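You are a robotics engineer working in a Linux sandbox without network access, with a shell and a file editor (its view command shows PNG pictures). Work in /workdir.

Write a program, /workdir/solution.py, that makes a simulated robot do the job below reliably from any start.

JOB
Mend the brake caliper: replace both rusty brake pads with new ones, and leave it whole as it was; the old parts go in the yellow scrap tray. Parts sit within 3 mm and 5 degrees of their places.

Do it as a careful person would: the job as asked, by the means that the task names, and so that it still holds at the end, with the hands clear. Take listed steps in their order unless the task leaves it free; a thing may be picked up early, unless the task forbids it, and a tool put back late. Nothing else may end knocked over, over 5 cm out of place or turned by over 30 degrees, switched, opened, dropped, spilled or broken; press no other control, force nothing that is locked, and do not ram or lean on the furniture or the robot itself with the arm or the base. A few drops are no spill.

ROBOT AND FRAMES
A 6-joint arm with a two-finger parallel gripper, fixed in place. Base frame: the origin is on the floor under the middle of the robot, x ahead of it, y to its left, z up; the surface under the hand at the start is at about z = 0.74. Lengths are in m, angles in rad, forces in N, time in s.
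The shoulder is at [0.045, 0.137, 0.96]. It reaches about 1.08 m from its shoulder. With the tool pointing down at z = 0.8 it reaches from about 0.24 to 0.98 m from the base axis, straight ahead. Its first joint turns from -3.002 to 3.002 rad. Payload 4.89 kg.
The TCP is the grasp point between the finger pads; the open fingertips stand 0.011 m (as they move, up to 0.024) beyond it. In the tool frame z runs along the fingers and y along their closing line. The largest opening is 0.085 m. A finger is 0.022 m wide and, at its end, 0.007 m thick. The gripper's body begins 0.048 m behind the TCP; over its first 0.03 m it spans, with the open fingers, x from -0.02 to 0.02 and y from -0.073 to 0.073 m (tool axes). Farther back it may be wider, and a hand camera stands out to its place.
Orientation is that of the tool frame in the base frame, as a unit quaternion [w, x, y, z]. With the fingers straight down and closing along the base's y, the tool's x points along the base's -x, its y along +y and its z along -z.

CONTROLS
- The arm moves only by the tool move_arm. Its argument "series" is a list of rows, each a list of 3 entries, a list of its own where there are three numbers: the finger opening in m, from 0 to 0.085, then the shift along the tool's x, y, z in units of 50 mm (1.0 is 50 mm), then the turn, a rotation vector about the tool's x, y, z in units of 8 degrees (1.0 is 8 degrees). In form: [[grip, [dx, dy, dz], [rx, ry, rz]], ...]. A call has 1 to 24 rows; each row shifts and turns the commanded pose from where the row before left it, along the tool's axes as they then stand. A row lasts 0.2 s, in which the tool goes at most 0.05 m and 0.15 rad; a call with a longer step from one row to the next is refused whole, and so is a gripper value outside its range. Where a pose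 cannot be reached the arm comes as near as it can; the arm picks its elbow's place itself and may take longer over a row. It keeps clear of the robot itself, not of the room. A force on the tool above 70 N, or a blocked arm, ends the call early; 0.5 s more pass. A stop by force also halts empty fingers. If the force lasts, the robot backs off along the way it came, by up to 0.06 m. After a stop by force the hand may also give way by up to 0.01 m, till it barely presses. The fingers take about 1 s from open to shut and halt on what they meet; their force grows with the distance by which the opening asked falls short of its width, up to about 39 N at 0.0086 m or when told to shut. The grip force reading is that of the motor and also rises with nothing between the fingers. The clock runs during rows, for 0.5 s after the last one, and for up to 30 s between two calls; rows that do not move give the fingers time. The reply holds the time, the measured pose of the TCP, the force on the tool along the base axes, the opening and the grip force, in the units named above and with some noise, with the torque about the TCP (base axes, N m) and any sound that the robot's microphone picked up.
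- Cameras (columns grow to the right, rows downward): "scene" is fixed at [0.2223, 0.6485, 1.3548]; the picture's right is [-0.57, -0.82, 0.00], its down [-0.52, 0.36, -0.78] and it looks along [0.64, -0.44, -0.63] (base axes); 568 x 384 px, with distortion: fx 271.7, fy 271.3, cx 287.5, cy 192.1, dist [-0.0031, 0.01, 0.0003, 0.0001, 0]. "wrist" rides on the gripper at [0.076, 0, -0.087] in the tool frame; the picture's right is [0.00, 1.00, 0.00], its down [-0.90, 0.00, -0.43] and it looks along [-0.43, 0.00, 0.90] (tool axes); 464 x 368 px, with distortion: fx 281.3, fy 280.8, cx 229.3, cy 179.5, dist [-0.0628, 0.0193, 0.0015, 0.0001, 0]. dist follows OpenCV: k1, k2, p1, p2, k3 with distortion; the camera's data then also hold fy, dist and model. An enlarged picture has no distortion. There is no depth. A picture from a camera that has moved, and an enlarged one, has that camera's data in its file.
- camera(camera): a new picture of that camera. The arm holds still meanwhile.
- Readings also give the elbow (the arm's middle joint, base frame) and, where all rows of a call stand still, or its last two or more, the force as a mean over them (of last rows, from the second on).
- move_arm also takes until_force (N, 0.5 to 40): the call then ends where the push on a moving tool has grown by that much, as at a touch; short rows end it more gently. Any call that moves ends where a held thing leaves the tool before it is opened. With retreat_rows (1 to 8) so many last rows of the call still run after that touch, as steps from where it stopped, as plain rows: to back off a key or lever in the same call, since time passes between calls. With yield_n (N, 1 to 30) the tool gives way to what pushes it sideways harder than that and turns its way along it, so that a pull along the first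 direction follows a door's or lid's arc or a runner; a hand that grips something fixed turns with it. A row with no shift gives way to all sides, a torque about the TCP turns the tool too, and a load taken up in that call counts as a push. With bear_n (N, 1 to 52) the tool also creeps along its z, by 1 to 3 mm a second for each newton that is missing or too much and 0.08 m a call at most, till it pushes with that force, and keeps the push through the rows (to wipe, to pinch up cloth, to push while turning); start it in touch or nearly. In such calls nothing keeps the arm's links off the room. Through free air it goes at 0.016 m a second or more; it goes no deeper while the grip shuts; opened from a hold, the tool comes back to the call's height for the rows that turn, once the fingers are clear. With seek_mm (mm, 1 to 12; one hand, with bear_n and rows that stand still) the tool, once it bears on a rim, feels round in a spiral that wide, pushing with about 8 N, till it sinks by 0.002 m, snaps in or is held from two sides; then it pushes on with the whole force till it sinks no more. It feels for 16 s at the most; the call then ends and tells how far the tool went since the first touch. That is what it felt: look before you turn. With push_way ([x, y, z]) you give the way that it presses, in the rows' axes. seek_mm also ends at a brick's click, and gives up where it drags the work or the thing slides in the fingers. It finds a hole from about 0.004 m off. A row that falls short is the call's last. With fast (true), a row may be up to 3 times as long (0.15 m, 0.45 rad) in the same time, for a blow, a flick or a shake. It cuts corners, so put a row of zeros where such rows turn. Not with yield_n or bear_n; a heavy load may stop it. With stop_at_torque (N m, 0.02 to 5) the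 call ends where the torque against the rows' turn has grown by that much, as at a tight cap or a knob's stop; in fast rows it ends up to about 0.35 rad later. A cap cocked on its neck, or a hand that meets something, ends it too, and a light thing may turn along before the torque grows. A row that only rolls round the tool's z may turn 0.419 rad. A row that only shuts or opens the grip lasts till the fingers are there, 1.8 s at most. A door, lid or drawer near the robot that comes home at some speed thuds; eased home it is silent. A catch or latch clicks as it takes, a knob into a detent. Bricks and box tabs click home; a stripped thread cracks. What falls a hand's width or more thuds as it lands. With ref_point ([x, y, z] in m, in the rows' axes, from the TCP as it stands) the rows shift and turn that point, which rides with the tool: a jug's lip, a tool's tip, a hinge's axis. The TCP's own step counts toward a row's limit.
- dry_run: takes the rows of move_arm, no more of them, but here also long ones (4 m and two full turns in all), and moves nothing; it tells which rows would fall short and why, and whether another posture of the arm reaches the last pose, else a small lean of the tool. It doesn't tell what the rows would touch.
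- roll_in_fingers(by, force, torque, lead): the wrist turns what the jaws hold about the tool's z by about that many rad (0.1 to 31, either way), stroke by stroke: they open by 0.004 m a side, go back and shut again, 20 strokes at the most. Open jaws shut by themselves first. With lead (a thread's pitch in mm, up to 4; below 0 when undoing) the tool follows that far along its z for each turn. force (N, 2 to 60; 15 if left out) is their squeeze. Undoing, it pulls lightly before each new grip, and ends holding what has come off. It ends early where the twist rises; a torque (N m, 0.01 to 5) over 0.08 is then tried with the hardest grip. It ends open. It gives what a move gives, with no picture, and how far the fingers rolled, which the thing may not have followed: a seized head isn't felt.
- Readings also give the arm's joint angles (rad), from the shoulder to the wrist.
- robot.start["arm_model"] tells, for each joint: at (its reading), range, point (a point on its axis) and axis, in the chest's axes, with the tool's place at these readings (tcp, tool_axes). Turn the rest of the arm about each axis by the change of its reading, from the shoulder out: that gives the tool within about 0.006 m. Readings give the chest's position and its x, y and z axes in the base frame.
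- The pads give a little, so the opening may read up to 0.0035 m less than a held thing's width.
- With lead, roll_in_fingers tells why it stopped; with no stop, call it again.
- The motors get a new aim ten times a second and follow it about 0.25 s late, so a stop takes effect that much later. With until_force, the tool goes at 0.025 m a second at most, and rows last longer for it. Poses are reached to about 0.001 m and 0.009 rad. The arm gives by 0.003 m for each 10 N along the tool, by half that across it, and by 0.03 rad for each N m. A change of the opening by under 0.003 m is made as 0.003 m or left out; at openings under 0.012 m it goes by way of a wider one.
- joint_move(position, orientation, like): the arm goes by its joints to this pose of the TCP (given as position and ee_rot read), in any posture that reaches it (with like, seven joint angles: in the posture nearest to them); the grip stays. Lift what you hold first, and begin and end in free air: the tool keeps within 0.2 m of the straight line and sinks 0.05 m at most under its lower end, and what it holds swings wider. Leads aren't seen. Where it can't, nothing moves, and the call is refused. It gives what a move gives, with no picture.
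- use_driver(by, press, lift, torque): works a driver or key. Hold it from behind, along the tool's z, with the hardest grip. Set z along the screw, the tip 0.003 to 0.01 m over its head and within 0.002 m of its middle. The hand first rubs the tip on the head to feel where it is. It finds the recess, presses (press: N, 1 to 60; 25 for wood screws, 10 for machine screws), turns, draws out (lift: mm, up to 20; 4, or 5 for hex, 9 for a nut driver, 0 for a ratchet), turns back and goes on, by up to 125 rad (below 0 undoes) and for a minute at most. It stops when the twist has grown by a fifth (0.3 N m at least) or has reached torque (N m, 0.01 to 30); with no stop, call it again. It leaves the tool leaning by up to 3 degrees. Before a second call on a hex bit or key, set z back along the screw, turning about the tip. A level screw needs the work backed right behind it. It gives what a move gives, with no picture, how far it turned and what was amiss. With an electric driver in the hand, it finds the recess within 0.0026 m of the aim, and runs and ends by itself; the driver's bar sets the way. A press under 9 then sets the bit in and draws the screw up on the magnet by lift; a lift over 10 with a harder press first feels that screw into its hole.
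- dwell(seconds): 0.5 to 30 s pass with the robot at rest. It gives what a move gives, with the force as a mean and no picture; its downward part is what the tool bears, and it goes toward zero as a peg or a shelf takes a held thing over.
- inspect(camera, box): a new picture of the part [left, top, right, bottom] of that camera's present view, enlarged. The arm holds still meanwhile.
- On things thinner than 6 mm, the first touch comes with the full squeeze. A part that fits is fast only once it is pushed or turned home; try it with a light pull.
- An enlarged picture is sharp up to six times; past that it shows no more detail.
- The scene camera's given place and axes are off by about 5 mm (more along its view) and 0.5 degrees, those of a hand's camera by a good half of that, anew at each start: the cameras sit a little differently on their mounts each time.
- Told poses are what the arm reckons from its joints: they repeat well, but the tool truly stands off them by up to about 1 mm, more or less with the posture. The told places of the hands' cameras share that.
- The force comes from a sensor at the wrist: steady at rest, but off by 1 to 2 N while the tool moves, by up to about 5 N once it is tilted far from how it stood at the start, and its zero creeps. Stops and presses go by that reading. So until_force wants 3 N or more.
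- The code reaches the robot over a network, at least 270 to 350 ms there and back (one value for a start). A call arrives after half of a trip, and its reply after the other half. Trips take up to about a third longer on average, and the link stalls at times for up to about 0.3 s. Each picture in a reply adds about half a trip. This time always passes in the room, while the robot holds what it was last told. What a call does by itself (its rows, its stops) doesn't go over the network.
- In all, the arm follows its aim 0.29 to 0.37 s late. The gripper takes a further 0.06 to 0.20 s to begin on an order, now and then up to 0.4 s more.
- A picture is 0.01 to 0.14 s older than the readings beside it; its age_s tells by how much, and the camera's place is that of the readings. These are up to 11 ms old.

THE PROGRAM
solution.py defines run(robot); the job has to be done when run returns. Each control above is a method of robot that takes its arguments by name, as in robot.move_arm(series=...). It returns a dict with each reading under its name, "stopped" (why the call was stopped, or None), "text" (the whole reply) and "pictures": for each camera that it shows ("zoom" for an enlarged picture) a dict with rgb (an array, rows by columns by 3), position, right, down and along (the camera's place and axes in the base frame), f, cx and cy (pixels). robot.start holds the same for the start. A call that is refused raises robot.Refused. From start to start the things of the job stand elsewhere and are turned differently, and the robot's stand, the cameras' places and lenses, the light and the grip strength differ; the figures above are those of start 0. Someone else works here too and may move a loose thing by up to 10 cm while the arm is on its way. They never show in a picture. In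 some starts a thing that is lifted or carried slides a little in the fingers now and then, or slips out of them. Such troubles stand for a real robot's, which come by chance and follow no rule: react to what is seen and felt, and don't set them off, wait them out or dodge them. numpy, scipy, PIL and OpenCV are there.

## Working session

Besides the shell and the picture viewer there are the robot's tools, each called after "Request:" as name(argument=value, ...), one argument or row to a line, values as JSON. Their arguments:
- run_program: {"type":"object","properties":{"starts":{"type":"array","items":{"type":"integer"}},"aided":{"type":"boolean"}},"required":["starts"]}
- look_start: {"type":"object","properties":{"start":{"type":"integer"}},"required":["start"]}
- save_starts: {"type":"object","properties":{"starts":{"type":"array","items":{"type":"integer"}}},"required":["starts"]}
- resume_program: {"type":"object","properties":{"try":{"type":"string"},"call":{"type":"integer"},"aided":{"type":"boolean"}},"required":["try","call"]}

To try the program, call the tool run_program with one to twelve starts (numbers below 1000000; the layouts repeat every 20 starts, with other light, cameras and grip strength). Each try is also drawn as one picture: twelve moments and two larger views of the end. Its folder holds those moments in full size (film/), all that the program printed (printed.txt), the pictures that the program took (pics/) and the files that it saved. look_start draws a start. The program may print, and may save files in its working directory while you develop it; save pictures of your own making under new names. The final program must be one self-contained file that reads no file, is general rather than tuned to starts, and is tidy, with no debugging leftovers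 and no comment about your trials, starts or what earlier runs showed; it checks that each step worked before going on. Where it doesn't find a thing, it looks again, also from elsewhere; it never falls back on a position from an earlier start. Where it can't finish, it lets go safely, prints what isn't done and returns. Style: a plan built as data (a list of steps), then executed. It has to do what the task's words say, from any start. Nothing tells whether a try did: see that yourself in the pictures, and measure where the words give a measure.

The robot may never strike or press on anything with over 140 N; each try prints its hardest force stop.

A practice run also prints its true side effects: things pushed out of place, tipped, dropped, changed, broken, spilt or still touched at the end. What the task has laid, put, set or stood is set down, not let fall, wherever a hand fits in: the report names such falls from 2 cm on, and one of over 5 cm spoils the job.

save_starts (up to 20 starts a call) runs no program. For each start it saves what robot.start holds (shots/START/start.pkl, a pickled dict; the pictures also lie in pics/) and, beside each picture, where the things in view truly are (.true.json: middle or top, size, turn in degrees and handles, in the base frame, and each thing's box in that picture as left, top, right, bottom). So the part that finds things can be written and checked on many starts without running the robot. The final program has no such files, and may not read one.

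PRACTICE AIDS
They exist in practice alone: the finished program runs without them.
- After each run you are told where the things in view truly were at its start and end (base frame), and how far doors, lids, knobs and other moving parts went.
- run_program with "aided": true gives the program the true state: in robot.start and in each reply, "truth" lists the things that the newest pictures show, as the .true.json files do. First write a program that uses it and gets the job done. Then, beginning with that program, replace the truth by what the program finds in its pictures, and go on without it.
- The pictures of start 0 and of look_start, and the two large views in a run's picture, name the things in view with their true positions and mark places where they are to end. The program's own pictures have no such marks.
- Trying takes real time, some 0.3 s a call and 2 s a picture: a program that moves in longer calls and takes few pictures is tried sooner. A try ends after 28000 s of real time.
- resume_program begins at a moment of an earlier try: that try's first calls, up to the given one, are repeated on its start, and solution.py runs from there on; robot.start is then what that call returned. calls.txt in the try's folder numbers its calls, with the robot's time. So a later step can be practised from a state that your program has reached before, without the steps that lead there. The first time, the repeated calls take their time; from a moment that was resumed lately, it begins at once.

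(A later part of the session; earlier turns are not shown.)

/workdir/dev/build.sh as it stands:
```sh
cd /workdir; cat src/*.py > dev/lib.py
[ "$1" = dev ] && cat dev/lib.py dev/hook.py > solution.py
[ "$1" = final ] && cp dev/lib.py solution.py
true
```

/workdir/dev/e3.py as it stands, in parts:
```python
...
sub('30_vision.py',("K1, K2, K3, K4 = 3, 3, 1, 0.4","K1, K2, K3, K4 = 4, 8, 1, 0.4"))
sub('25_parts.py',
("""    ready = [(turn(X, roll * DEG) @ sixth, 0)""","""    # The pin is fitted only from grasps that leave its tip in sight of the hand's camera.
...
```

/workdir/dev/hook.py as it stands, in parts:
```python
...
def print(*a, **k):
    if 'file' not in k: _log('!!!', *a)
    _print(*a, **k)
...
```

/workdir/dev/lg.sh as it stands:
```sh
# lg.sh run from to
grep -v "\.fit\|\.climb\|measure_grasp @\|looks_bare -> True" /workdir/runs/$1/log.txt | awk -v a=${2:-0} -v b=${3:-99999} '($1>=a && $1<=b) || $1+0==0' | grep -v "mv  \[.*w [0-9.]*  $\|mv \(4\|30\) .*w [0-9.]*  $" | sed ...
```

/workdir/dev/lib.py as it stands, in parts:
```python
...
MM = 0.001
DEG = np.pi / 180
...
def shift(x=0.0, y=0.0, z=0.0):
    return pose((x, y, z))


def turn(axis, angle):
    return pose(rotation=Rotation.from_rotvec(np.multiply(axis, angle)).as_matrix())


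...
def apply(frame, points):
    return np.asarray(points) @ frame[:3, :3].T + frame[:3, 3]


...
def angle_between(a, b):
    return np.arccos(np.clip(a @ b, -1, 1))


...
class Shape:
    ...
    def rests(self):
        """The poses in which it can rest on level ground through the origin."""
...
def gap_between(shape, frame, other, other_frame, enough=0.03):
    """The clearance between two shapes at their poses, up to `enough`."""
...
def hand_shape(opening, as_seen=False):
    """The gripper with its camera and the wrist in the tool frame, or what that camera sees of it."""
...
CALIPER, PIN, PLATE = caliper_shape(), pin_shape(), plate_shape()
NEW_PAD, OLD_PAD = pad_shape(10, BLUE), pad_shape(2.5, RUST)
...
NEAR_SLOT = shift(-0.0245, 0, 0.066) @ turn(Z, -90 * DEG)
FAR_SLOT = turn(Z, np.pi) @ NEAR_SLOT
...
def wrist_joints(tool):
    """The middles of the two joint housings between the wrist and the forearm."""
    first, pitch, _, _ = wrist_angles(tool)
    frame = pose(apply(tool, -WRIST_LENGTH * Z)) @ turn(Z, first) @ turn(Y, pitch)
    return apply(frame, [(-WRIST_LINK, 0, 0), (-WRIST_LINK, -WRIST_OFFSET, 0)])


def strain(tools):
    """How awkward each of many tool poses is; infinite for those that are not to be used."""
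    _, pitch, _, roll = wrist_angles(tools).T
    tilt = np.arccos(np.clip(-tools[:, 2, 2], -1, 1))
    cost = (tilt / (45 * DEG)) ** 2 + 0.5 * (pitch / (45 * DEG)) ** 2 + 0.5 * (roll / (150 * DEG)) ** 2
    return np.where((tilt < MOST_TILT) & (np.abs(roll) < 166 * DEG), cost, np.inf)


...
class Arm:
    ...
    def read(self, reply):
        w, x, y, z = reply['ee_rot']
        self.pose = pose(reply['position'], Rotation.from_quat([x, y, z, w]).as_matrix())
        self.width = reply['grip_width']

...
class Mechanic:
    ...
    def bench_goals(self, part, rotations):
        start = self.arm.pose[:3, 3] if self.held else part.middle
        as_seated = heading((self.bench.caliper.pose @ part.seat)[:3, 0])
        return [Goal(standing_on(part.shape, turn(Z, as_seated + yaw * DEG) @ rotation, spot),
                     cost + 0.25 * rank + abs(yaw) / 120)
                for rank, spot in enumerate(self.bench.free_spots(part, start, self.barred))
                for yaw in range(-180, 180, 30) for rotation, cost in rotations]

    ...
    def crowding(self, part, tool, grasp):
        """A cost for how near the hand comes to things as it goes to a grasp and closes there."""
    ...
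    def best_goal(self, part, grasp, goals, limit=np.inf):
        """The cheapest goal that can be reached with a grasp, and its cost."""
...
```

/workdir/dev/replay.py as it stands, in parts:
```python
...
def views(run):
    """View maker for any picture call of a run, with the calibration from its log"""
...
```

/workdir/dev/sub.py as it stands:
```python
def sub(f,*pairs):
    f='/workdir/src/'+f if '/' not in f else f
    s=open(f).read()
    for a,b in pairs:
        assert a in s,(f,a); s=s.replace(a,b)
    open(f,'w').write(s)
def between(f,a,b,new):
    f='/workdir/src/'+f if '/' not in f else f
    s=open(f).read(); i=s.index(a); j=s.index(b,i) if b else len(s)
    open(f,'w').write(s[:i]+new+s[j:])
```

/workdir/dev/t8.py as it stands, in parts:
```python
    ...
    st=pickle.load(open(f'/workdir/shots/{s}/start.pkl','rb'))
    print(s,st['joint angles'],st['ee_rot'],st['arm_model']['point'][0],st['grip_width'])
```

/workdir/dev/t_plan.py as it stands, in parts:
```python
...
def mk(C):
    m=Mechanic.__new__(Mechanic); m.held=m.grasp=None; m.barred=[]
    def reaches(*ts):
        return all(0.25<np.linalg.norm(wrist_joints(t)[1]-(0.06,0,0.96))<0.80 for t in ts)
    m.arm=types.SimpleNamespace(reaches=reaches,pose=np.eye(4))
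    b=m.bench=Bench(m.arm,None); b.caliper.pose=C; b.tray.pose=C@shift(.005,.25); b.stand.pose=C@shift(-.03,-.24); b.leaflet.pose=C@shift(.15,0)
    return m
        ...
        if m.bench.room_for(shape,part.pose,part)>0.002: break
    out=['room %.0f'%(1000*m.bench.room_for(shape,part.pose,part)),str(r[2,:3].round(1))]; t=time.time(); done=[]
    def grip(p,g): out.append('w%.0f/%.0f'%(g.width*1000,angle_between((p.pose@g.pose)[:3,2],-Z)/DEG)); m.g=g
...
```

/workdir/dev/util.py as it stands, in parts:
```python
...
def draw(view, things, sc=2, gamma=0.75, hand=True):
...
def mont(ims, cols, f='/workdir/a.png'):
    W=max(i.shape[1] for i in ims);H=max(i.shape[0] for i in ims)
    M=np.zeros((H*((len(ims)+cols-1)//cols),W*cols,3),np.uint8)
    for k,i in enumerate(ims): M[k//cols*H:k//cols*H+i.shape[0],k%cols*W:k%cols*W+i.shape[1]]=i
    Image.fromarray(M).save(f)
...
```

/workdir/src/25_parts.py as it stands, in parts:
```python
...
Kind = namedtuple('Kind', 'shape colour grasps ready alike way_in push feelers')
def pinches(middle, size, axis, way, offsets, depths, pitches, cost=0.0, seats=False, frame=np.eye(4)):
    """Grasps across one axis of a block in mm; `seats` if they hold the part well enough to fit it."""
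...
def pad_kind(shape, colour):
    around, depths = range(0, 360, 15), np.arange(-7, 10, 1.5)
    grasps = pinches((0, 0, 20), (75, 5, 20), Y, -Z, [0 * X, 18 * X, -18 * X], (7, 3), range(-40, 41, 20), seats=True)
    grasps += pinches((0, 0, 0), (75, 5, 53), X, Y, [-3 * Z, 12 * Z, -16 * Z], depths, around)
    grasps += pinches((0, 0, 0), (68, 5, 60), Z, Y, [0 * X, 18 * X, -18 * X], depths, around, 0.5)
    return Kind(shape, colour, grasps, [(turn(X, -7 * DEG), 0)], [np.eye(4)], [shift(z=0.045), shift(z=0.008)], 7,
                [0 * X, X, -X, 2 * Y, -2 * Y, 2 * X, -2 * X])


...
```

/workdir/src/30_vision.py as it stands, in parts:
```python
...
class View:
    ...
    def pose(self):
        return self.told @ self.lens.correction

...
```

```bash
cd /workdir/dev && export OMP_NUM_THREADS=1 && cat > t_plan2.py <<'E'
import sys; sys.argv=['',0,'']
exec(open('t_plan.py').read().split('for name in')[0])
C=shift(.68,-.07,.74); m=mk(C); part=m.bench.parts['far new pad']
part.pose=C@shift(-.19,.1)@turn(Z,np.pi/2)@NEW_PAD.rests[0]
goals=m.bench_goals(part,part.kind.ready)
for g in part.kind.grasps:
    t=part.pose@g.pose; a=angle_between(t[:3,2],-Z)/DEG; b=angle_between((goals[0].pose@g.pose)[:3,2],-Z)/DEG
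    if a<56 and b<56 and g.opening>0.0845:
        closed = hand_shape(round(g.width + 2 * MM, 3))
        print('%.0f %.0f'%(a,b),(g.pose[:3,3]*1000).round(0),'camup' if t[2,0]>0 else 'camdn','c%.1f'%g.cost,'low %.1f'%((apply(t,closed.corners)[:,2].min()-.74)*1000),'gap %.1f'%(1000*gap_between(closed,g.pose,part.shape,np.eye(4),.002)),strain(t[None]).round(1),round(m.crowding(part,t,g),1),round(m.best_goal(part,g,goals)[1],1))
E
python t_plan2.py
```

```text
45 52 [ 0. 15. 12.] camup c2.8 low 0.2 gap 1.0 [1.5] inf 2.1
45 52 [ 0. 15. 12.] camdn c2.8 low 0.2 gap 1.0 [inf] inf 2.3
45 52 [ 0. 14. 11.] camup c2.3 low -0.9 gap 1.0 [1.5] inf 2.1
45 52 [ 0. 14. 11.] camdn c2.3 low -0.9 gap 1.0 [inf] inf 2.3
45 52 [ 0. 13. 10.] camup c2.1 low -2.0 gap 1.0 [1.5] inf 2.1
45 52 [ 0. 13. 10.] camdn c2.1 low -2.0 gap 1.0 [inf] inf 2.3
45 52 [ 0. 12.  9.] camup c1.9 low -3.0 gap 1.0 [1.5] inf 2.1
45 52 [ 0. 12.  9.] camdn c1.9 low -3.0 gap 1.0 [inf] inf 2.3
45 52 [ 0. 11.  8.] camup c1.8 low -4.1 gap 1.0 [1.5] inf 2.1
45 52 [ 0. 11.  8.] camdn c1.8 low -4.1 gap 1.0 [inf] inf 2.3
45 52 [ 0. 10.  7.] camup c1.7 low -5.1 gap 1.0 [1.5] inf 2.1
45 52 [ 0. 10.  7.] camdn c1.7 low -5.1 gap 1.0 [inf] inf 2.3
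45 52 [0. 9. 6.] camup c1.6 low -6.2 gap 1.0 [1.5] inf 2.1
45 52 [0. 9. 6.] camdn c1.6 low -6.2 gap 1.0 [inf] inf 2.3
45 52 [0. 8. 5.] camup c1.5 low -7.3 gap 1.0 [1.5] inf 2.1
45 52 [0. 8. 5.] camdn c1.5 low -7.3 gap 1.0 [inf] inf 2.3
45 52 [0. 7. 4.] camup c1.5 low -8.3 gap 1.0 [1.5] inf 2.1
45 52 [0. 7. 4.] camdn c1.5 low -8.3 gap 1.0 [inf] inf 2.3
45 52 [0. 6. 3.] camup c1.5 low -9.4 gap 1.0 [1.5] inf 2.2
45 52 [0. 6. 3.] camdn c1.5 low -9.4 gap 1.0 [inf] inf 2.3
45 52 [0. 5. 2.] camup c1.4 low -10.5 gap 1.0 [1.5] inf 2.2
45 52 [0. 5. 2.] camdn c1.4 low -10.5 gap 1.0 [inf] inf 2.3
45 52 [0. 4. 1.] camup c1.4 low -11.5 gap 1.0 [1.5] inf 2.2
45 52 [0. 4. 1.] camdn c1.4 low -11.5 gap 1.0 [inf] inf 2.3
45 52 [ 0. 15. 27.] camup c3.5 low 0.2 gap 1.0 [1.5] inf 2.1
45 52 [ 0. 15. 27.] camdn c3.5 low 0.2 gap 1.0 [inf] inf 2.3
45 52 [ 0. 14. 26.] camup c2.8 low -0.9 gap 1.0 [1.5] inf 2.1
45 52 [ 0. 14. 26.] camdn c2.8 low -0.9 gap 1.0 [inf] inf 2.3
45 52 [ 0. 13. 25.] camup c2.4 low -2.0 gap 1.0 [1.5] inf 2.1
45 52 [ 0. 13. 25.] camdn c2.4 low -2.0 gap 1.0 [inf] inf 2.3
45 52 [ 0. 12. 24.] camup c2.2 low -3.0 gap 1.0 [1.5] inf 2.1
45 52 [ 0. 12. 24.] camdn c2.2 low -3.0 gap 1.0 [inf] inf 2.3
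45 52 [ 0. 11. 23.] camup c2.0 low -4.1 gap 1.0 [1.5] inf 2.1
45 52 [ 0. 11. 23.] camdn c2.0 low -4.1 gap 1.0 [inf] inf 2.3
45 52 [ 0. 10. 22.] camup c1.9 low -5.1 gap 1.0 [1.5] inf 2.1
45 52 [ 0. 10. 22.] camdn c1.9 low -5.1 gap 1.0 [inf] inf 2.3
45 52 [ 0.  9. 21.] camup c1.8 low -6.2 gap 1.0 [1.5] inf 2.1
45 52 [ 0.  9. 21.] camdn c1.8 low -6.2 gap 1.0 [inf] inf 2.3
45 52 [ 0.  8. 20.] camup c1.8 low -7.3 gap 1.0 [1.5] inf 2.1
45 52 [ 0.  8. 20.] camdn c1.8 low -7.3 gap 1.0 [inf] inf 2.3
45 52 [ 0.  7. 19.] camup c1.7 low -8.3 gap 1.0 [1.5] inf 2.1
45 52 [ 0.  7. 19.] camdn c1.7 low -8.3 gap 1.0 [inf] inf 2.3
45 52 [ 0.  6. 18.] camup c1.7 low -9.4 gap 1.0 [1.5] inf 2.1
45 52 [ 0.  6. 18.] camdn c1.7 low -9.4 gap 1.0 [inf] inf 2.3
45 52 [ 0.  5. 17.] camup c1.6 low -10.5 gap 1.0 [1.5] inf 2.1
45 52 [ 0.  5. 17.] camdn c1.6 low -10.5 gap 1.0 [inf] inf 2.3
45 52 [ 0.  4. 16.] camup c1.6 low -11.5 gap 1.0 [1.5] inf 2.1
45 52 [ 0.  4. 16.] camdn c1.6 low -11.5 gap 1.0 [inf] inf 2.3
45 52 [ 0. 15. -1.] camup c3.0 low 0.2 gap 1.0 [1.5] inf 2.3
45 52 [ 0. 15. -1.] camdn c3.0 low 0.2 gap 1.0 [inf] inf 2.3
45 52 [ 0. 14. -2.] camup c2.6 low -0.9 gap 1.0 [1.5] inf 2.6
45 52 [ 0. 14. -2.] camdn c2.6 low -0.9 gap 1.0 [inf] inf 2.3
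45 52 [ 0. 13. -3.] camup c2.3 low -2.0 gap 1.0 [1.5] inf inf
45 52 [ 0. 13. -3.] camdn c2.3 low -2.0 gap 1.0 [inf] inf 2.3
45 52 [ 0. 12. -4.] camup c2.1 low -3.0 gap 1.0 [1.5] inf inf
45 52 [ 0. 12. -4.] camdn c2.1 low -3.0 gap 1.0 [inf] inf 2.4
45 52 [ 0. 11. -5.] camup c2.0 low -4.1 gap 1.0 [1.5] inf inf
45 52 [ 0. 11. -5.] camdn c2.0 low -4.1 gap 1.0 [inf] inf 2.4
45 52 [ 0. 10. -6.] camup c1.9 low -5.1 gap 1.0 [1.5] inf inf
45 52 [ 0. 10. -6.] camdn c1.9 low -5.1 gap 1.0 [inf] inf 2.4
45 52 [ 0.  9. -7.] camup c1.9 low -6.2 gap 1.0 [1.5] inf inf
45 52 [ 0.  9. -7.] camdn c1.9 low -6.2 gap 1.0 [inf] inf 2.4
45 52 [ 0.  8. -8.] camup c1.8 low -7.3 gap 1.0 [1.5] inf inf
45 52 [ 0.  8. -8.] camdn c1.8 low -7.3 gap 1.0 [inf] inf 2.4
45 52 [ 0.  7. -9.] camup c1.8 low -8.3 gap 1.0 [1.5] inf inf
45 52 [ 0.  7. -9.] camdn c1.8 low -8.3 gap 1.0 [inf] inf 2.5
45 52 [  0.   6. -10.] camup c1.7 low -9.4 gap 1.0 [1.5] inf inf
45 52 [  0.   6. -10.] camdn c1.7 low -9.4 gap 1.0 [inf] inf 2.6
45 52 [  0.   5. -11.] camup c1.7 low -10.5 gap 1.0 [1.5] inf inf
45 52 [  0.   5. -11.] camdn c1.7 low -10.5 gap 1.0 [inf] inf inf
45 52 [  0.   4. -12.] camup c1.7 low -11.5 gap 1.0 [1.5] inf inf
45 52 [  0.   4. -12.] camdn c1.7 low -11.5 gap 1.0 [inf] inf inf
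```

```bash
cd /workdir/dev && export OMP_NUM_THREADS=1 && cat > e4.py <<'E'
from sub import *
sub('25_parts.py',
("""    return Kind(shape, colour, grasps, [(turn(X, -7""","""    if shape is NEW_PAD:
        grasps += pinches((0, 7.5, -9.3), (61, 10, 38), X, Y, [0 * Z, 9 * Z, 18 * Z], depths, around, 0.3)
    return Kind(shape, colour, grasps, [(turn(X, -7"""))
sub('/workdir/dev/t_plan.py',("0.25<np.linalg.norm(wrist_joints(t)[1]-(0.06,0,0.96))<0.80","0.1<np.linalg.norm(wrist_joints(t)[1]-(0.06,0,0.96))<0.81"),("out=['room","out=['r %.2f'%np.hypot(*C[:2,3]),'room"))
E
python e4.py; (for s in 0 2 4; do python t_plan.py $s "left pin"|tail -n+2; done) > p1.txt 2>&1 & (for s in 1 3 5 7; do python t_plan.py $s "far new pad"|tail -n+2; done) > p2.txt 2>&1; wait; cat p1.txt p2.txt
```

```text
r 0.72 room 30 [-0.  1. -0.] w15/13 /33 SEAT 0s
r 0.72 room 30 [-0. -1. -0.] w15/2 /0 ->90=90 w15/13 /33 SEAT 0s
r 0.61 room 4 [-0.   0.5  0.9] w6/2 /0 ->30=30 w15/13 /33 SEAT 0s
r 0.66 room 30 [-0.   0.5 -0.9] w15/13 /33 SEAT 0s
r 0.64 room 30 [-0.  -0.5  0.9] w15/13 /33 SEAT 0s
r 0.71 room 30 [-0.  -0.5 -0.9] w15/13 /33 SEAT 0s
r 0.64 room 30 [-0.  1. -0.] w15/13 /33 SEAT 0s
r 0.64 room 30 [-0. -1. -0.] w15/13 /33 SEAT 0s
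r 0.77 room 30 [-0.   0.5  0.9] w15/13 /33 SEAT 0s
r 0.62 room 10 [-0.   0.5 -0.9] w6/2 /0 ->150=150 w15/13 /33 SEAT 0s
r 0.68 room 28 [-0.  -0.5  0.9] w15/13 /33 SEAT 0s
r 0.62 room 19 [-0.  -0.5 -0.9] w15/13 /33 SEAT 0s
r 0.79 room 30 [-0.  1. -0.] w15/13 /33 SEAT 0s
r 0.76 room 18 [-0. -1. -0.] w15/2 /0 ->90=90 w15/13 /33 SEAT 0s
r 0.68 room 30 [-0.   0.5  0.9] w15/13 /33 SEAT 0s
r 0.79 room 8 [-0.   0.5 -0.9] w15/13 /33 SEAT 0s
r 0.63 room 30 [-0.  -0.5  0.9] w15/13 /33 SEAT 0s
r 0.62 room 30 [-0.  -0.5 -0.9] w15/2 /0 ->150=150 w15/13 /33 SEAT 0s
r 0.71 room 30 [0. 1. 0.] w61/45 /52 ->7=9 w5/9 /0 SEAT 1s
r 0.66 room 4 [ 0.  -0.1  1. ] w5/9 /0 SEAT 0s
r 0.63 room 28 [ 0. -1.  0.] w75/45 /38 ->7=9 w5/9 /0 SEAT 3s
r 0.60 room 30 [0. 1. 0.] w61/45 /52 ->7=9 w5/9 /0 SEAT 0s
r 0.68 room 8 [ 0.  -0.1  1. ] w5/9 /0 SEAT 1s
r 0.74 room 14 [ 0. -1.  0.] w75/45 /38 ->7=9 w5/9 /0 SEAT 1s
r 0.76 room 30 [0. 1. 0.] w61/45 /52 ->7=9 w5/9 /0 SEAT 1s
r 0.68 room 27 [ 0.  -0.1  1. ] w5/9 /0 SEAT 0s
r 0.74 room 30 [ 0. -1.  0.] w75/45 /38 ->7=9 w5/9 /0 SEAT 2s
r 0.73 room 30 [0. 1. 0.] w61/0 /0 ->90=90 w61/45 /52 ->7=9 w5/9 /0 SEAT 1s
r 0.59 room 13 [ 0.  -0.1  1. ] w5/9 /0 SEAT 1s
r 0.64 room 30 [ 0. -1.  0.] w75/30 /53 ->7=9 w5/9 /0 SEAT 2s
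```

```bash
cd /workdir && sh dev/build.sh dev
```

```text
(no output)
```

Request:
run_program(
  starts=[0,5,12],
  aided=true,
)

```text
start 0: the program ran to its end; ended at 798 s after 432 calls; force stops 0; side effects: none; picture: runs/009_start0/film.png
truly, at the start (base frame, m): new brake pad middle [0.503, -0.372, 0.769], turned 151.0 degrees; new brake pad middle [0.524, -0.156, 0.769], turned -60.0 degrees; anti-rattle plate middle [0.68, -0.07, 0.837], turned -90.0 degrees; retaining pin middle [0.676, -0.046, 0.827], turned -90.0 degrees; retaining pin middle [0.676, -0.094, 0.827], turned -90.0 degrees; rusty brake pad middle [0.657, -0.07, 0.806], turned -90.0 degrees; rusty brake pad middle [0.703, -0.07, 0.806], turned 90.0 degrees; yellow scrap tray top [0.685, 0.18, 0.744], turned -90.0 degrees; yellow scrap tray middle [0.685, 0.18, 0.755], turned -90.0 degrees
truly, at the end (base frame, m): new brake pad middle [0.699, -0.07, 0.806], turned 90.0 degrees; new brake pad middle [0.51, -0.131, 0.748], turned 101.0 degrees; anti-rattle plate middle [0.47, -0.249, 0.755], turned -90.0 degrees; retaining pin middle [0.489, -0.011, 0.745], turned -90.0 degrees; retaining pin middle [0.49, 0.129, 0.745], turned -90.0 degrees; rusty brake pad middle [0.706, 0.223, 0.748], turned 0.0 degrees; rusty brake pad middle [0.664, 0.137, 0.748], turned -180.0 degrees; yellow scrap tray top [0.685, 0.18, 0.744], turned -90.0 degrees; pad stand middle [0.65, -0.31, 0.752], turned -90.0 degrees; yellow scrap tray middle [0.685, 0.18, 0.755], turned -90.0 degrees
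fit near new pad: there is no room to handle the near new pad
fit near new pad: a pose was out of reach
fit near new pad: a pose was out of reach
fit near new pad: a pose was out of reach
fit near new pad: a pose was out of reach
fit near new pad: a pose was out of reach
fit near new pad: a pose was out of reach
fit near new pad: a pose was out of reach
fit near new pad: a pose was out of reach
fit near new pad: a pose was out of reach
fit near new pad: a pose was out of reach
fit near new pad: a pose was out of reach
fit near new pad: a pose was out of reach
fit near new pad: a pose was out of reach
fit near new pad: a pose was out of reach
Stopped: too many attempts. Not done: fit near new pad, fit plate, fit right pin, fit left pin, check plate, check right pin
^^
  File "solution.py", line 1617, in run
    mechanic.withdraw()
    ~~~~~~~~~~~~~~~~~^^
  File "solution.py", line 1587, in withdraw
    arm.move(shift(z=max(0, CEILING - 0.03 - arm.aim[2, 3])) @ arm.aim)
    ~~~~~~~~^^^^^^^^^^^^^^^^^^^^^^^^^^^^^^^^^^^^^^^^^^^^^^^^^^^^^^^^^^^
  File "solution.py", line 940, in move
    return self.follow(poses[1:] + 2 * poses[-1:], **options)
           ~~~~~~~~~~~^^^^^^^^^^^^^^^^^^^^^^^^^^^^^^^^^^^^^^^
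  File "solution.py", line 955, in follow
    raise Setback(stopped.split(';')[0] or 'a pose was out of reach')
<run_path>.Setback: a pose was out of reach

start 5: the program ran to its end; ended at 1301 s after 795 calls; force stops 0; side effects: none; picture: runs/009_start5/film.png
truly, at the start (base frame, m): new brake pad middle [0.772, 0.048, 0.769], turned -86.0 degrees; new brake pad middle [0.72, 0.472, 0.748], turned -68.0 degrees; anti-rattle plate middle [0.601, 0.431, 0.837], turned -45.0 degrees; retaining pin middle [0.581, 0.445, 0.827], turned -45.0 degrees; retaining pin middle [0.615, 0.411, 0.827], turned -45.0 degrees; rusty brake pad middle [0.585, 0.415, 0.806], turned -45.0 degrees; rusty brake pad middle [0.618, 0.448, 0.806], turned 135.0 degrees; yellow scrap tray top [0.428, 0.612, 0.744], turned -45.0 degrees; yellow scrap tray middle [0.428, 0.612, 0.755], turned -45.0 degrees
truly, at the end (base frame, m): new brake pad middle [0.614, 0.445, 0.806], turned 135.0 degrees; new brake pad middle [0.588, 0.418, 0.806], turned -45.0 degrees; retaining pin middle [0.452, 0.31, 0.745], turned -45.0 degrees; retaining pin middle [0.553, 0.209, 0.745], turned -45.0 degrees; rusty brake pad middle [0.413, 0.659, 0.748], turned 48.0 degrees; rusty brake pad middle [0.472, 0.596, 0.748], turned -135.0 degrees; yellow scrap tray top [0.428, 0.612, 0.744], turned -45.0 degrees; yellow scrap tray middle [0.428, 0.612, 0.755], turned -45.0 degrees
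scrap near rusty pad: the fingers met something on their way to the near rusty pad
scrap near rusty pad: the fingers met something on their way to the near rusty pad
scrap near rusty pad: the fingers met something on their way to the near rusty pad
scrap near rusty pad: there is no room to handle the near rusty pad
scrap near rusty pad: the fingers met something on their way to the near rusty pad
scrap near rusty pad: there is no room to handle the near rusty pad
scrap near rusty pad: stopped in row 10: the held thing left the tool
Stopped: the near new pad is nowhere to be seen. Not done: fit near new pad, fit plate, fit right pin, fit left pin, check plate, check right pin

start 12: the program ran to its end; ended at 1406 s after 719 calls; force stops 0; side effects: none; picture: runs/009_start12/film.png
truly, at the start (base frame, m): new brake pad middle [0.367, -0.417, 0.761], turned -45.0 degrees; new brake pad middle [0.36, -0.65, 0.769], turned 99.0 degrees; anti-rattle plate middle [0.502, -0.389, 0.837], turned -135.0 degrees; retaining pin middle [0.516, -0.369, 0.827], turned -135.0 degrees; retaining pin middle [0.482, -0.403, 0.827], turned -135.0 degrees; rusty brake pad middle [0.486, -0.372, 0.806], turned -135.0 degrees; rusty brake pad middle [0.518, -0.405, 0.806], turned 45.0 degrees; yellow scrap tray top [0.682, -0.216, 0.744], turned -135.0 degrees; pad stand middle [0.311, -0.538, 0.752], turned -135.0 degrees
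truly, at the end (base frame, m): new brake pad middle [0.489, -0.375, 0.806], turned -135.0 degrees; new brake pad middle [0.516, -0.402, 0.806], turned 45.0 degrees; anti-rattle plate middle [0.503, -0.389, 0.837], turned -135.0 degrees; retaining pin middle [0.516, -0.369, 0.827], turned -135.0 degrees; retaining pin middle [0.479, -0.4, 0.827], turned -135.0 degrees; rusty brake pad middle [0.725, -0.202, 0.748], turned -44.0 degrees; rusty brake pad middle [0.662, -0.265, 0.748], turned 136.0 degrees; yellow scrap tray top [0.682, -0.216, 0.744], turned -135.0 degrees; pad stand middle [0.311, -0.538, 0.752], turned -135.0 degrees; yellow scrap tray middle [0.682, -0.216, 0.755], turned -135.0 degrees; brake pad leaflet middle [0.744, -0.622, 0.873], turned -137.0 degrees
fit plate: the fingers did not close on the plate as planned
Both pads are replaced, and the caliper is whole again.
```

```bash
cd /workdir; sh dev/lg.sh 009_start0 260 420 | grep -v "out of reach" | tail -42; echo; sh dev/lg.sh 009_start12 | grep -A70 "fit plate" | head -60
```

```text
 278 542 measure_grasp -> slid [-1.3 0.1 0.9 -0.2 0.0 0.1] err [1.0 -2.3 -2.2] y-90.0 t0
 282 552 mv 8 [-24.1 1.0 112.6] F [-0.3 0.2 -1.4] w 4.8 
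 283 555 mv 7 [-24.7 1.1 102.5] F [0.1 -0.1 -0.1] w 4.8 
 284 556 release [-24.8 -0.4 65.3 0.1 -0.1 -90.0]
 296 577 .search [-4.6 1.4 45.0 56.7 -91.7 88.8] in 0.34 e 0.72 c 0.84
 299 581 .search [2.5 -8.4 38.7 -70.0 -96.0 -81.6] in 0.39 e 0.74 c 1.00
 305 592 .search [-24.1 5.7 54.8 2.9 2.7 -90.6] in 0.45 e 0.85 c 0.87
 314 608 .search [-24.5 11.0 63.1 -73.6 -69.7 -64.8] in 0.50 e 0.84 c 0.92
 323 622 .search [-81.6 20.3 32.7 107.2 126.4 63.0] in 0.76 e 0.57 c 0.60
 332 636 .search [-15.9 -82.0 11.3 2.9 -136.6 -100.4] in 0.69 e 0.64 c 0.73
 335 642 .search [-19.6 -88.7 42.5 -120.2 13.8 -108.1] in 0.57 e 0.40 c 0.52
 339 651 locate -> ('near new pad', '[-23.5 -4.8 59.1 126.3 126.4 -4.1]', 'err [1.0 -5.6 -7.0] y-90.0 t2')
 339 651 choose -> None
 339 651 choose -> None
 339 651 choose -> None
 339 651 !!! fit near new pad: there is no room to handle the near new pad
 349 670 .search [2.4 -2.2 42.5 -60.1 -96.6 -88.5] in 0.33 e 0.63 c 0.83
 355 680 .search [-24.1 6.0 54.9 2.7 2.5 -90.5] in 0.45 e 0.83 c 0.89
 365 696 .search [-24.4 -4.8 53.4 -5.5 -6.8 -88.9] in 0.46 e 0.81 c 0.91
 375 713 .search [-68.8 10.2 16.3 97.1 98.5 44.4] in 0.78 e 0.55 c 0.69
 378 718 .search [-69.4 -7.9 45.4 102.4 -95.3 55.2] in 0.61 e 0.37 c 0.70
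 381 726 locate -> ('near new pad', '[-23.9 -1.3 66.8 -126.8 -126.7 3.5]', 'err [0.6 -2.1 0.7] y-90.0 t2')
 381 726 choose -> None
 381 726 choose -> None
 385 726 choose -> ('w75 o85 [11.3 0.0 30.2 35.2 35.2 84.9] c3.4', 'tilt 43 45', '[-170.0 -60.0 12.5 -74.5 60.3 -60.3]')
 400 765 measure_grasp -> slid [-0.7 0.4 1.9 -0.2 -2.8 0.6] err [0.1 -0.5 -1.0] y101.0 t86
 403 773 mv 3 [-200.8 -66.8 25.2] F [-0.5 1.2 0.2] w 74.7 row 14
 403 773 release [-170.6 -60.5 11.4 -74.6 60.5 -60.3]
 File "solution.py", line 1684, in run
 try: _run(_Rob(robot))
 ~~~~^^^^^^^^^^^^^
 File "solution.py", line 1617, in run
 mechanic.withdraw()
 ~~~~~~~~~~~~~~~~~^^
 File "solution.py", line 1587, in withdraw
 arm.move(shift(z=max(0, CEILING - 0.03 - arm.aim[2, 3])) @ arm.aim)
 ~~~~~~~~^^^^^^^^^^^^^^^^^^^^^^^^^^^^^^^^^^^^^^^^^^^^^^^^^^^^^^^^^^^
 File "solution.py", line 940, in move
 return self.follow(poses[1:] + 2 * poses[-1:], **options)
 ~~~~~~~~~~~^^^^^^^^^^^^^^^^^^^^^^^^^^^^^^^^^^^^^^^
 File "solution.py", line 955, in follow


 421 818 perform =========== fit plate (real 568 cpu 106)
 427 829 locate -> ('plate', '[-148.9 -0.2 14.3 -0.5 0.1 -0.2]', 'err [0.3 0.0 0.2] y-135.0 t0')
 429 829 choose -> ('w12 o27 [0.0 0.0 29.5 0.0 180.0 0.0] c0.9', 'tilt 1 0', '[0.0 -0.0 96.0 0.0 0.0 0.0]')
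 441 853 !!! fit plate: the fingers did not close on the plate as planned
 445 858 .search [-97.2 8.7 7.8 -92.2 -97.9 46.8] in 0.60 e 0.18 c 0.98
 448 865 .search [-69.5 9.9 39.8 78.3 43.2 99.6] in 0.24 e 0.31 c 0.41
 451 871 .search [-228.9 42.8 14.2 -1.3 1.0 179.8] in 0.88 e 0.86 c 1.00
 451 871 .search [-73.8 5.7 4.7 92.2 -97.6 -45.3] in 0.53 e 0.60 c 0.26
 457 883 locate -> ('plate', '[-228.7 42.5 14.4 1.1 -0.3 179.7]', 'err [0.5 -0.2 0.3] y-135.0 t0')
 459 883 choose -> ('w12 o27 [0.0 0.0 29.5 180.0 0.0 0.0] c0.9', 'tilt 1 0', '[0.0 -0.0 96.0 -0.0 0.0 180.0]')
 473 913 measure_grasp -> slid [-0.1 0.0 -0.0 0.1 -0.9 0.1] err [0.4 0.6 -0.7] y-135.0 t9
 478 925 mv 8 [5.6 0.4 139.2] F [0.9 -0.4 0.6] w 12.0 
 479 926 mv 8 [9.7 0.1 139.2] F [0.4 -0.3 0.2] w 12.0 
 480 928 mv 8 [2.9 -0.2 136.2] F [0.2 -0.7 0.5] w 12.0 
 481 930 mv 8 [1.0 0.5 132.2] F [0.3 -0.1 1.1] w 12.0 
 482 932 mv 4 [1.4 0.3 125.0] F [0.0 -0.6 5.3] w 12.0 row 7
 483 934 release [1.1 0.3 95.5 -0.1 -0.1 179.8]
 491 948 locate -> ('plate', '[0.6 0.7 95.7 0.3 -0.1 179.8]', 'err [-0.1 0.5 -0.4] y-135.0 t0')
 491 948 perform =========== fit right pin (real 645 cpu 114)
 497 959 locate -> ('right pin', '[-216.3 -262.4 7.1 28.9 2.3 0.5]', 'err [0.9 0.4 0.5] y-135.0 t88')
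 499 959 choose -> ('w15 o24 [-8.7 -0.0 22.8 5.6 -159.8 42.8] c2.4', 'tilt 13 33', '[-50.0 -24.0 87.0 0.0 0.0 0.0]')
 510 985 measure_grasp -> slid [0.5 -0.1 0.2 0.8 -0.0 0.0] err [-0.2 0.1 1.0] y-135.0 t90
 515 996 mv 8 [-142.3 -13.7 104.9] F [-0.2 -0.5 0.6] w 14.4 
 516 1002 mv 35 [-100.0 -13.2 104.5] F [-15.4 -1.0 1.1] w 12.8 
 517 1007 mv 35 [-63.1 -13.3 105.0] F [-17.3 -2.2 4.4] w 12.8 
 518 1009 release [-49.3 -23.1 87.8 -0.3 -0.4 0.2]
 526 1024 locate -> ('right pin', '[-49.7 -23.9 86.5 27.0 -0.7 -0.2]', 'err [2.6 -0.3 0.2] y-135.0 t90')
 530 1024 choose -> ('w13 o28 [-8.7 0.0 23.3 -0.0 -165.0 -0.0] c1.8', 'tilt 31 15', '[-50.0 -24.0 87.0 0.0 0.0 0.0]')
 543 1057 measure_grasp -> slid [1.1 0.2 -0.6 0.6 1.3 0.3] err [0.7 0.7 0.0] y-136.0 t89
 547 1067 mv 8 [-141.8 -24.2 106.5] F [-1.5 -1.1 0.8] w 12.8 
 548 1073 mv 35 [-100.1 -24.5 104.7] F [-19.1 -1.3 3.5] w 12.8 
 549 1078 mv 35 [-61.5 -24.4 104.7] F [-19.3 -2.1 3.4] w 12.8 
 550 1080 release [-48.2 -24.0 84.8 -0.0 0.5 -0.1]
 558 1095 locate -> ('right pin', '[-48.3 -23.7 86.7 2.0 1.2 -0.3]', 'err [6.2 0.7 -1.1] y-135.0 t91')
 560 1095 choose -> ('w13 o28 [-8.7 0.0 23.3 -0.0 -165.0 -0.0] c1.8', 'tilt 14 15', '[-50.0 -24.0 87.0 0.0 0.0 0.0]')
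 572 1121 mv 35 [-61.9 -24.3 108.2] F [-16.6 -1.0 3.5] w 12.8 
 573 1123 release [-47.8 -24.3 87.7 0.0 -0.0 -0.2]
 581 1136 locate -> ('right pin', '[-49.8 -23.8 86.6 -0.6 -0.6 -0.4]', 'err [4.6 0.5 0.2] y-135.0 t91')
 581 1136 perform =========== fit left pin (real 768 cpu 123)
 587 1147 locate -> ('left pin', '[-236.5 116.4 6.3 30.3 2.4 0.5]', 'err [-0.1 0.2 -0.3] y-135.0 t88')
 587 1147 choose -> None
 589 1147 choose -> ('w15 o30 [-6.5 0.0 20.5 0.0 173.9 -46.6] c1.6', 'tilt 2 0', '[-236.0 120.0 6.5 30.0 0.0 -0.0]')
 603 1174 measure_grasp -> slid [-0.9 0.1 0.6 2.7 -0.0 0.7] err [1.1 0.2 -0.3] y-136.0 t90
 606 1184 mv 3 [-243.2 118.9 26.6] F [-0.5 0.4 1.6] w 14.8 row 13
 606 1184 release [-235.9 120.1 5.6 30.0 0.1 -0.1]
 614 1197 locate -> ('left pin', '[-236.3 120.1 6.8 29.0 2.2 -0.4]', 'err [0.2 0.3 0.2] y-136.0 t88')
 614 1197 choose -> None
 616 1197 choose -> ('w15 o30 [-6.5 0.0 20.5 0.0 173.9 -46.6] c1.6', 'tilt 2 0', '[-236.0 120.0 6.5 30.0 0.0 -0.0]')
 629 1224 measure_grasp -> slid [-0.7 0.0 1.2 -0.7 -0.2 0.0] err [1.1 -0.7 -0.8] y-135.0 t90
 632 1234 mv 3 [-243.9 119.9 27.0] F [0.2 0.4 2.2] w 14.8 row 14
 632 1234 release [-236.7 119.6 5.4 29.9 -0.3 -0.2]
 640 1247 locate -> ('left pin', '[-237.1 120.0 7.2 30.8 2.1 -0.9]', 'err [0.0 0.6 0.6] y-137.0 t88')
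 644 1247 choose -> ('w15 o24 [-8.7 -0.0 22.8 5.6 -159.8 42.8] c2.4', 'tilt 13 33', '[-50.0 24.0 87.0 0.0 0.0 0.0]')
 653 1270 measure_grasp -> slid [0.1 -0.1 1.0 2.4 -0.1 0.1] err [0.4 -0.2 0.4] y-136.0 t90
 658 1282 mv 8 [-142.4 33.8 105.5] F [-0.6 -0.5 1.0] w 14.4 
 659 1288 mv 35 [-100.2 34.6 107.7] F [-18.5 0.2 9.1] w 12.4 
 660 1294 mv 35 [-62.6 35.1 108.3] F [-14.7 0.3 8.9] w 12.8 snap
 661 1295 release [-48.1 25.5 90.0 -0.2 -0.6 0.1]
 669 1310 locate -> ('left pin', '[-50.5 23.6 85.8 -28.4 -1.0 -0.1]', 'err [-0.2 0.3 -0.3] y-135.0 t91')
 675 1310 choose -> ('w13 o22 [-8.7 0.0 23.3 -0.0 -165.0 -0.0] c2.3', 'tilt 32 15', '[-50.0 24.0 87.0 0.0 0.0 0.0]')
```

```bash
cd /workdir/dev && export OMP_NUM_THREADS=1 && awk '$1>=284 && $1<=296' ../runs/009_start0/log.txt | cut -c1-140; sh lg.sh 009_start12 675; grep -n "release" ../runs/009_start5/log.txt | tail -1; awk '$1>=403 && $1<=409' ../runs/009_start0/log.txt | cut -c1-140; cat > t1.py <<'E'
from replay import *
V,C,R=views('009_start0')
for i in (404,405,406,407,408,409,410): print(i,R[i][0],R[i][2]['text'][:330].replace('\n',' | '), R[i][2].get('joint angles'))
ims=[]
for i in (289,292):
    if R[i][0]=='inspect':
        ims+=[draw(V(i),[],sc=1.4),draw(V(i),[(NEW_PAD,C@NEAR_SLOT),(CALIPER,C),(NEW_PAD,C@FAR_SLOT)],sc=1.4)]
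mont(ims,2)
E
python t1.py
```

```text
 284   556   release [-24.8 -0.4 65.3 0.1 -0.1 -90.0]
 285   558    mv  [-24.7 0.9 103.6] F [-0.3 0.6 0.5] w 20.1  
 289   563    .fit [-23.6 -3.3 60.9 127.0 127.0 -3.5] in 0.52 e 0.86 c 0.97
 292   572    mv  [-30.5 -23.4 183.4] F [0.1 0.9 0.6] w 85.2  
 293   572    .fit [24.0 -0.1 64.9 -1.0 -0.8 89.9] in 0.39 e 0.90 c 0.96
 296   577    .search [-4.6 1.4 45.0 56.7 -91.7 88.8] in 0.34 e 0.72 c 0.84
 675 1310 choose -> ('w13 o22 [-8.7 0.0 23.3 -0.0 -165.0 -0.0] c2.3', 'tilt 32 15', '[-50.0 24.0 87.0 0.0 0.0 0.0]')
 683 1336 mv [-174.1 33.8 102.8] F [0.0 -0.2 1.1] w 12.8 pop
 686 1341 measure_grasp -> slid [-0.1 -0.0 -1.0 0.1 1.1 0.0] err [0.8 -0.1 -0.2] y-135.0 t89
 689 1350 mv 8 [-143.1 24.3 105.4] F [-1.3 -0.7 0.4] w 12.8 
 690 1356 mv 35 [-98.7 23.8 104.7] F [-13.2 -2.6 3.4] w 12.8 
 691 1361 mv 35 [-62.0 24.0 104.3] F [-18.7 -3.6 6.8] w 12.8 snap
 692 1363 release [-47.5 24.0 85.1 -0.0 0.1 0.1]
 700 1376 locate -> ('left pin', '[-50.0 24.1 86.1 0.3 -0.9 -0.4]', 'err [0.3 0.4 -0.1] y-135.0 t91')
 700 1376 perform =========== check plate (real 924 cpu 137)
 706 1385 locate -> ('plate', '[0.5 0.8 96.5 1.0 -0.9 179.8]', 'err [-0.3 0.7 0.4] y-135.0 t0')
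 706 1385 perform =========== check right pin (real 930 cpu 138)
 712 1392 .search [-55.6 -24.3 88.3 98.1 41.3 -77.4] in 0.60 e 0.76 c 0.99
 712 1392 .search [-51.9 -24.2 89.0 52.9 59.1 -37.7] in 0.58 e 0.69 c 0.98
 715 1396 .search [-50.2 -24.5 85.0 -58.9 61.5 31.3] in 0.66 e 0.55 c 1.00
 718 1402 .search [-49.5 -24.6 83.9 46.7 56.9 -35.9] in 0.36 e 0.51 c 0.77
 718 1402 locate -> ('right pin', '[-50.0 -24.2 86.4 117.6 -0.1 -0.1]', 'err [4.4 0.3 -0.5] y-135.0 t91')
 718 1402 !!! Both pads are replaced, and the caliper is whole again.
 719 1406 END real 944 cpu 142
318: 673  1129   release [-24.1 -1.0 66.7 0.1 -0.2 -90.1]
 403   773   mv 3 [-200.8 -66.8 25.2] F [-0.5 1.2 0.2] w 74.7 row 14: the force on the tool changed b 
 403   773   release [-170.6 -60.5 11.4 -74.6 60.5 -60.3]
 404   775    mv  [-200.9 -66.8 25.2] F [-0.4 1.1 2.1] w 85.2  
 405   777   !!! fit near new pad: a pose was out of reach
 407   779   !!! fit near new pad: a pose was out of reach
 409   780   !!! fit near new pad: a pose was out of reach
404 move_arm time: 774.9 | position: [0.4793, -0.1369, 0.7653] | ee_rot: [-0.041, 0.909, 0.099, 0.402] | contact_force: [-0.4, 1.0, 2.6] | mean force: [-0.37, 1.09, 2.1] | wrist_torque: [-0.12, 0.25, -0.12] | grip_width: 0.0852 | gripper_force: 0.1 | joint angles: [-1.082, 0.735, 0.0, 2.697, 3.723, 0.778, 1.965] | elbow: [0.2, -0.248, 1.2751] | joints allow a t [-1.082, 0.735, 0.0, 2.697, 3.723, 0.778, 1.965]
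405 move_arm time: 777.1 | position: [0.4533, -0.1422, 0.7899] | ee_rot: [-0.042, 0.909, 0.099, 0.402] | contact_force: [0.2, 1.0, 1.6] | wrist_torque: [-0.08, 0.19, -0.11] | grip_width: 0.0852 | gripper_force: 0.1 | joint angles: [-1.182, 0.569, 0.0, 2.773, 3.533, 0.756, 1.826] | elbow: [0.1531, -0.2088, 1.3179] | out of reach, approached as far as the arm c [-1.182, 0.569, 0.0, 2.773, 3.533, 0.756, 1.826]
406 dry_run every row is in reach None
407 move_arm time: 778.6 | position: [0.4535, -0.1423, 0.7922] | ee_rot: [-0.042, 0.909, 0.099, 0.402] | contact_force: [-0.5, 1.4, 1.4] | wrist_torque: [-0.14, 0.14, -0.16] | grip_width: 0.0852 | gripper_force: 0.0 | joint angles: [-1.182, 0.555, 0.0, 2.773, 3.52, 0.756, 1.826] | elbow: [0.151, -0.2051, 1.321] | out of reach, approached as far as the arm can [-1.182, 0.555, 0.0, 2.773, 3.52, 0.756, 1.826]
408 dry_run every row is in reach None
409 move_arm time: 780.1 | position: [0.4535, -0.1423, 0.7922] | ee_rot: [-0.042, 0.909, 0.099, 0.402] | contact_force: [-0.3, 1.3, 1.5] | wrist_torque: [-0.14, 0.16, -0.15] | grip_width: 0.0852 | gripper_force: 0.0 | joint angles: [-1.182, 0.555, 0.0, 2.773, 3.52, 0.756, 1.826] | elbow: [0.151, -0.2051, 1.321] | out of reach, approached as far as the arm can [-1.182, 0.555, 0.0, 2.773, 3.52, 0.756, 1.826]
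410 dry_run every row is in reach None
```

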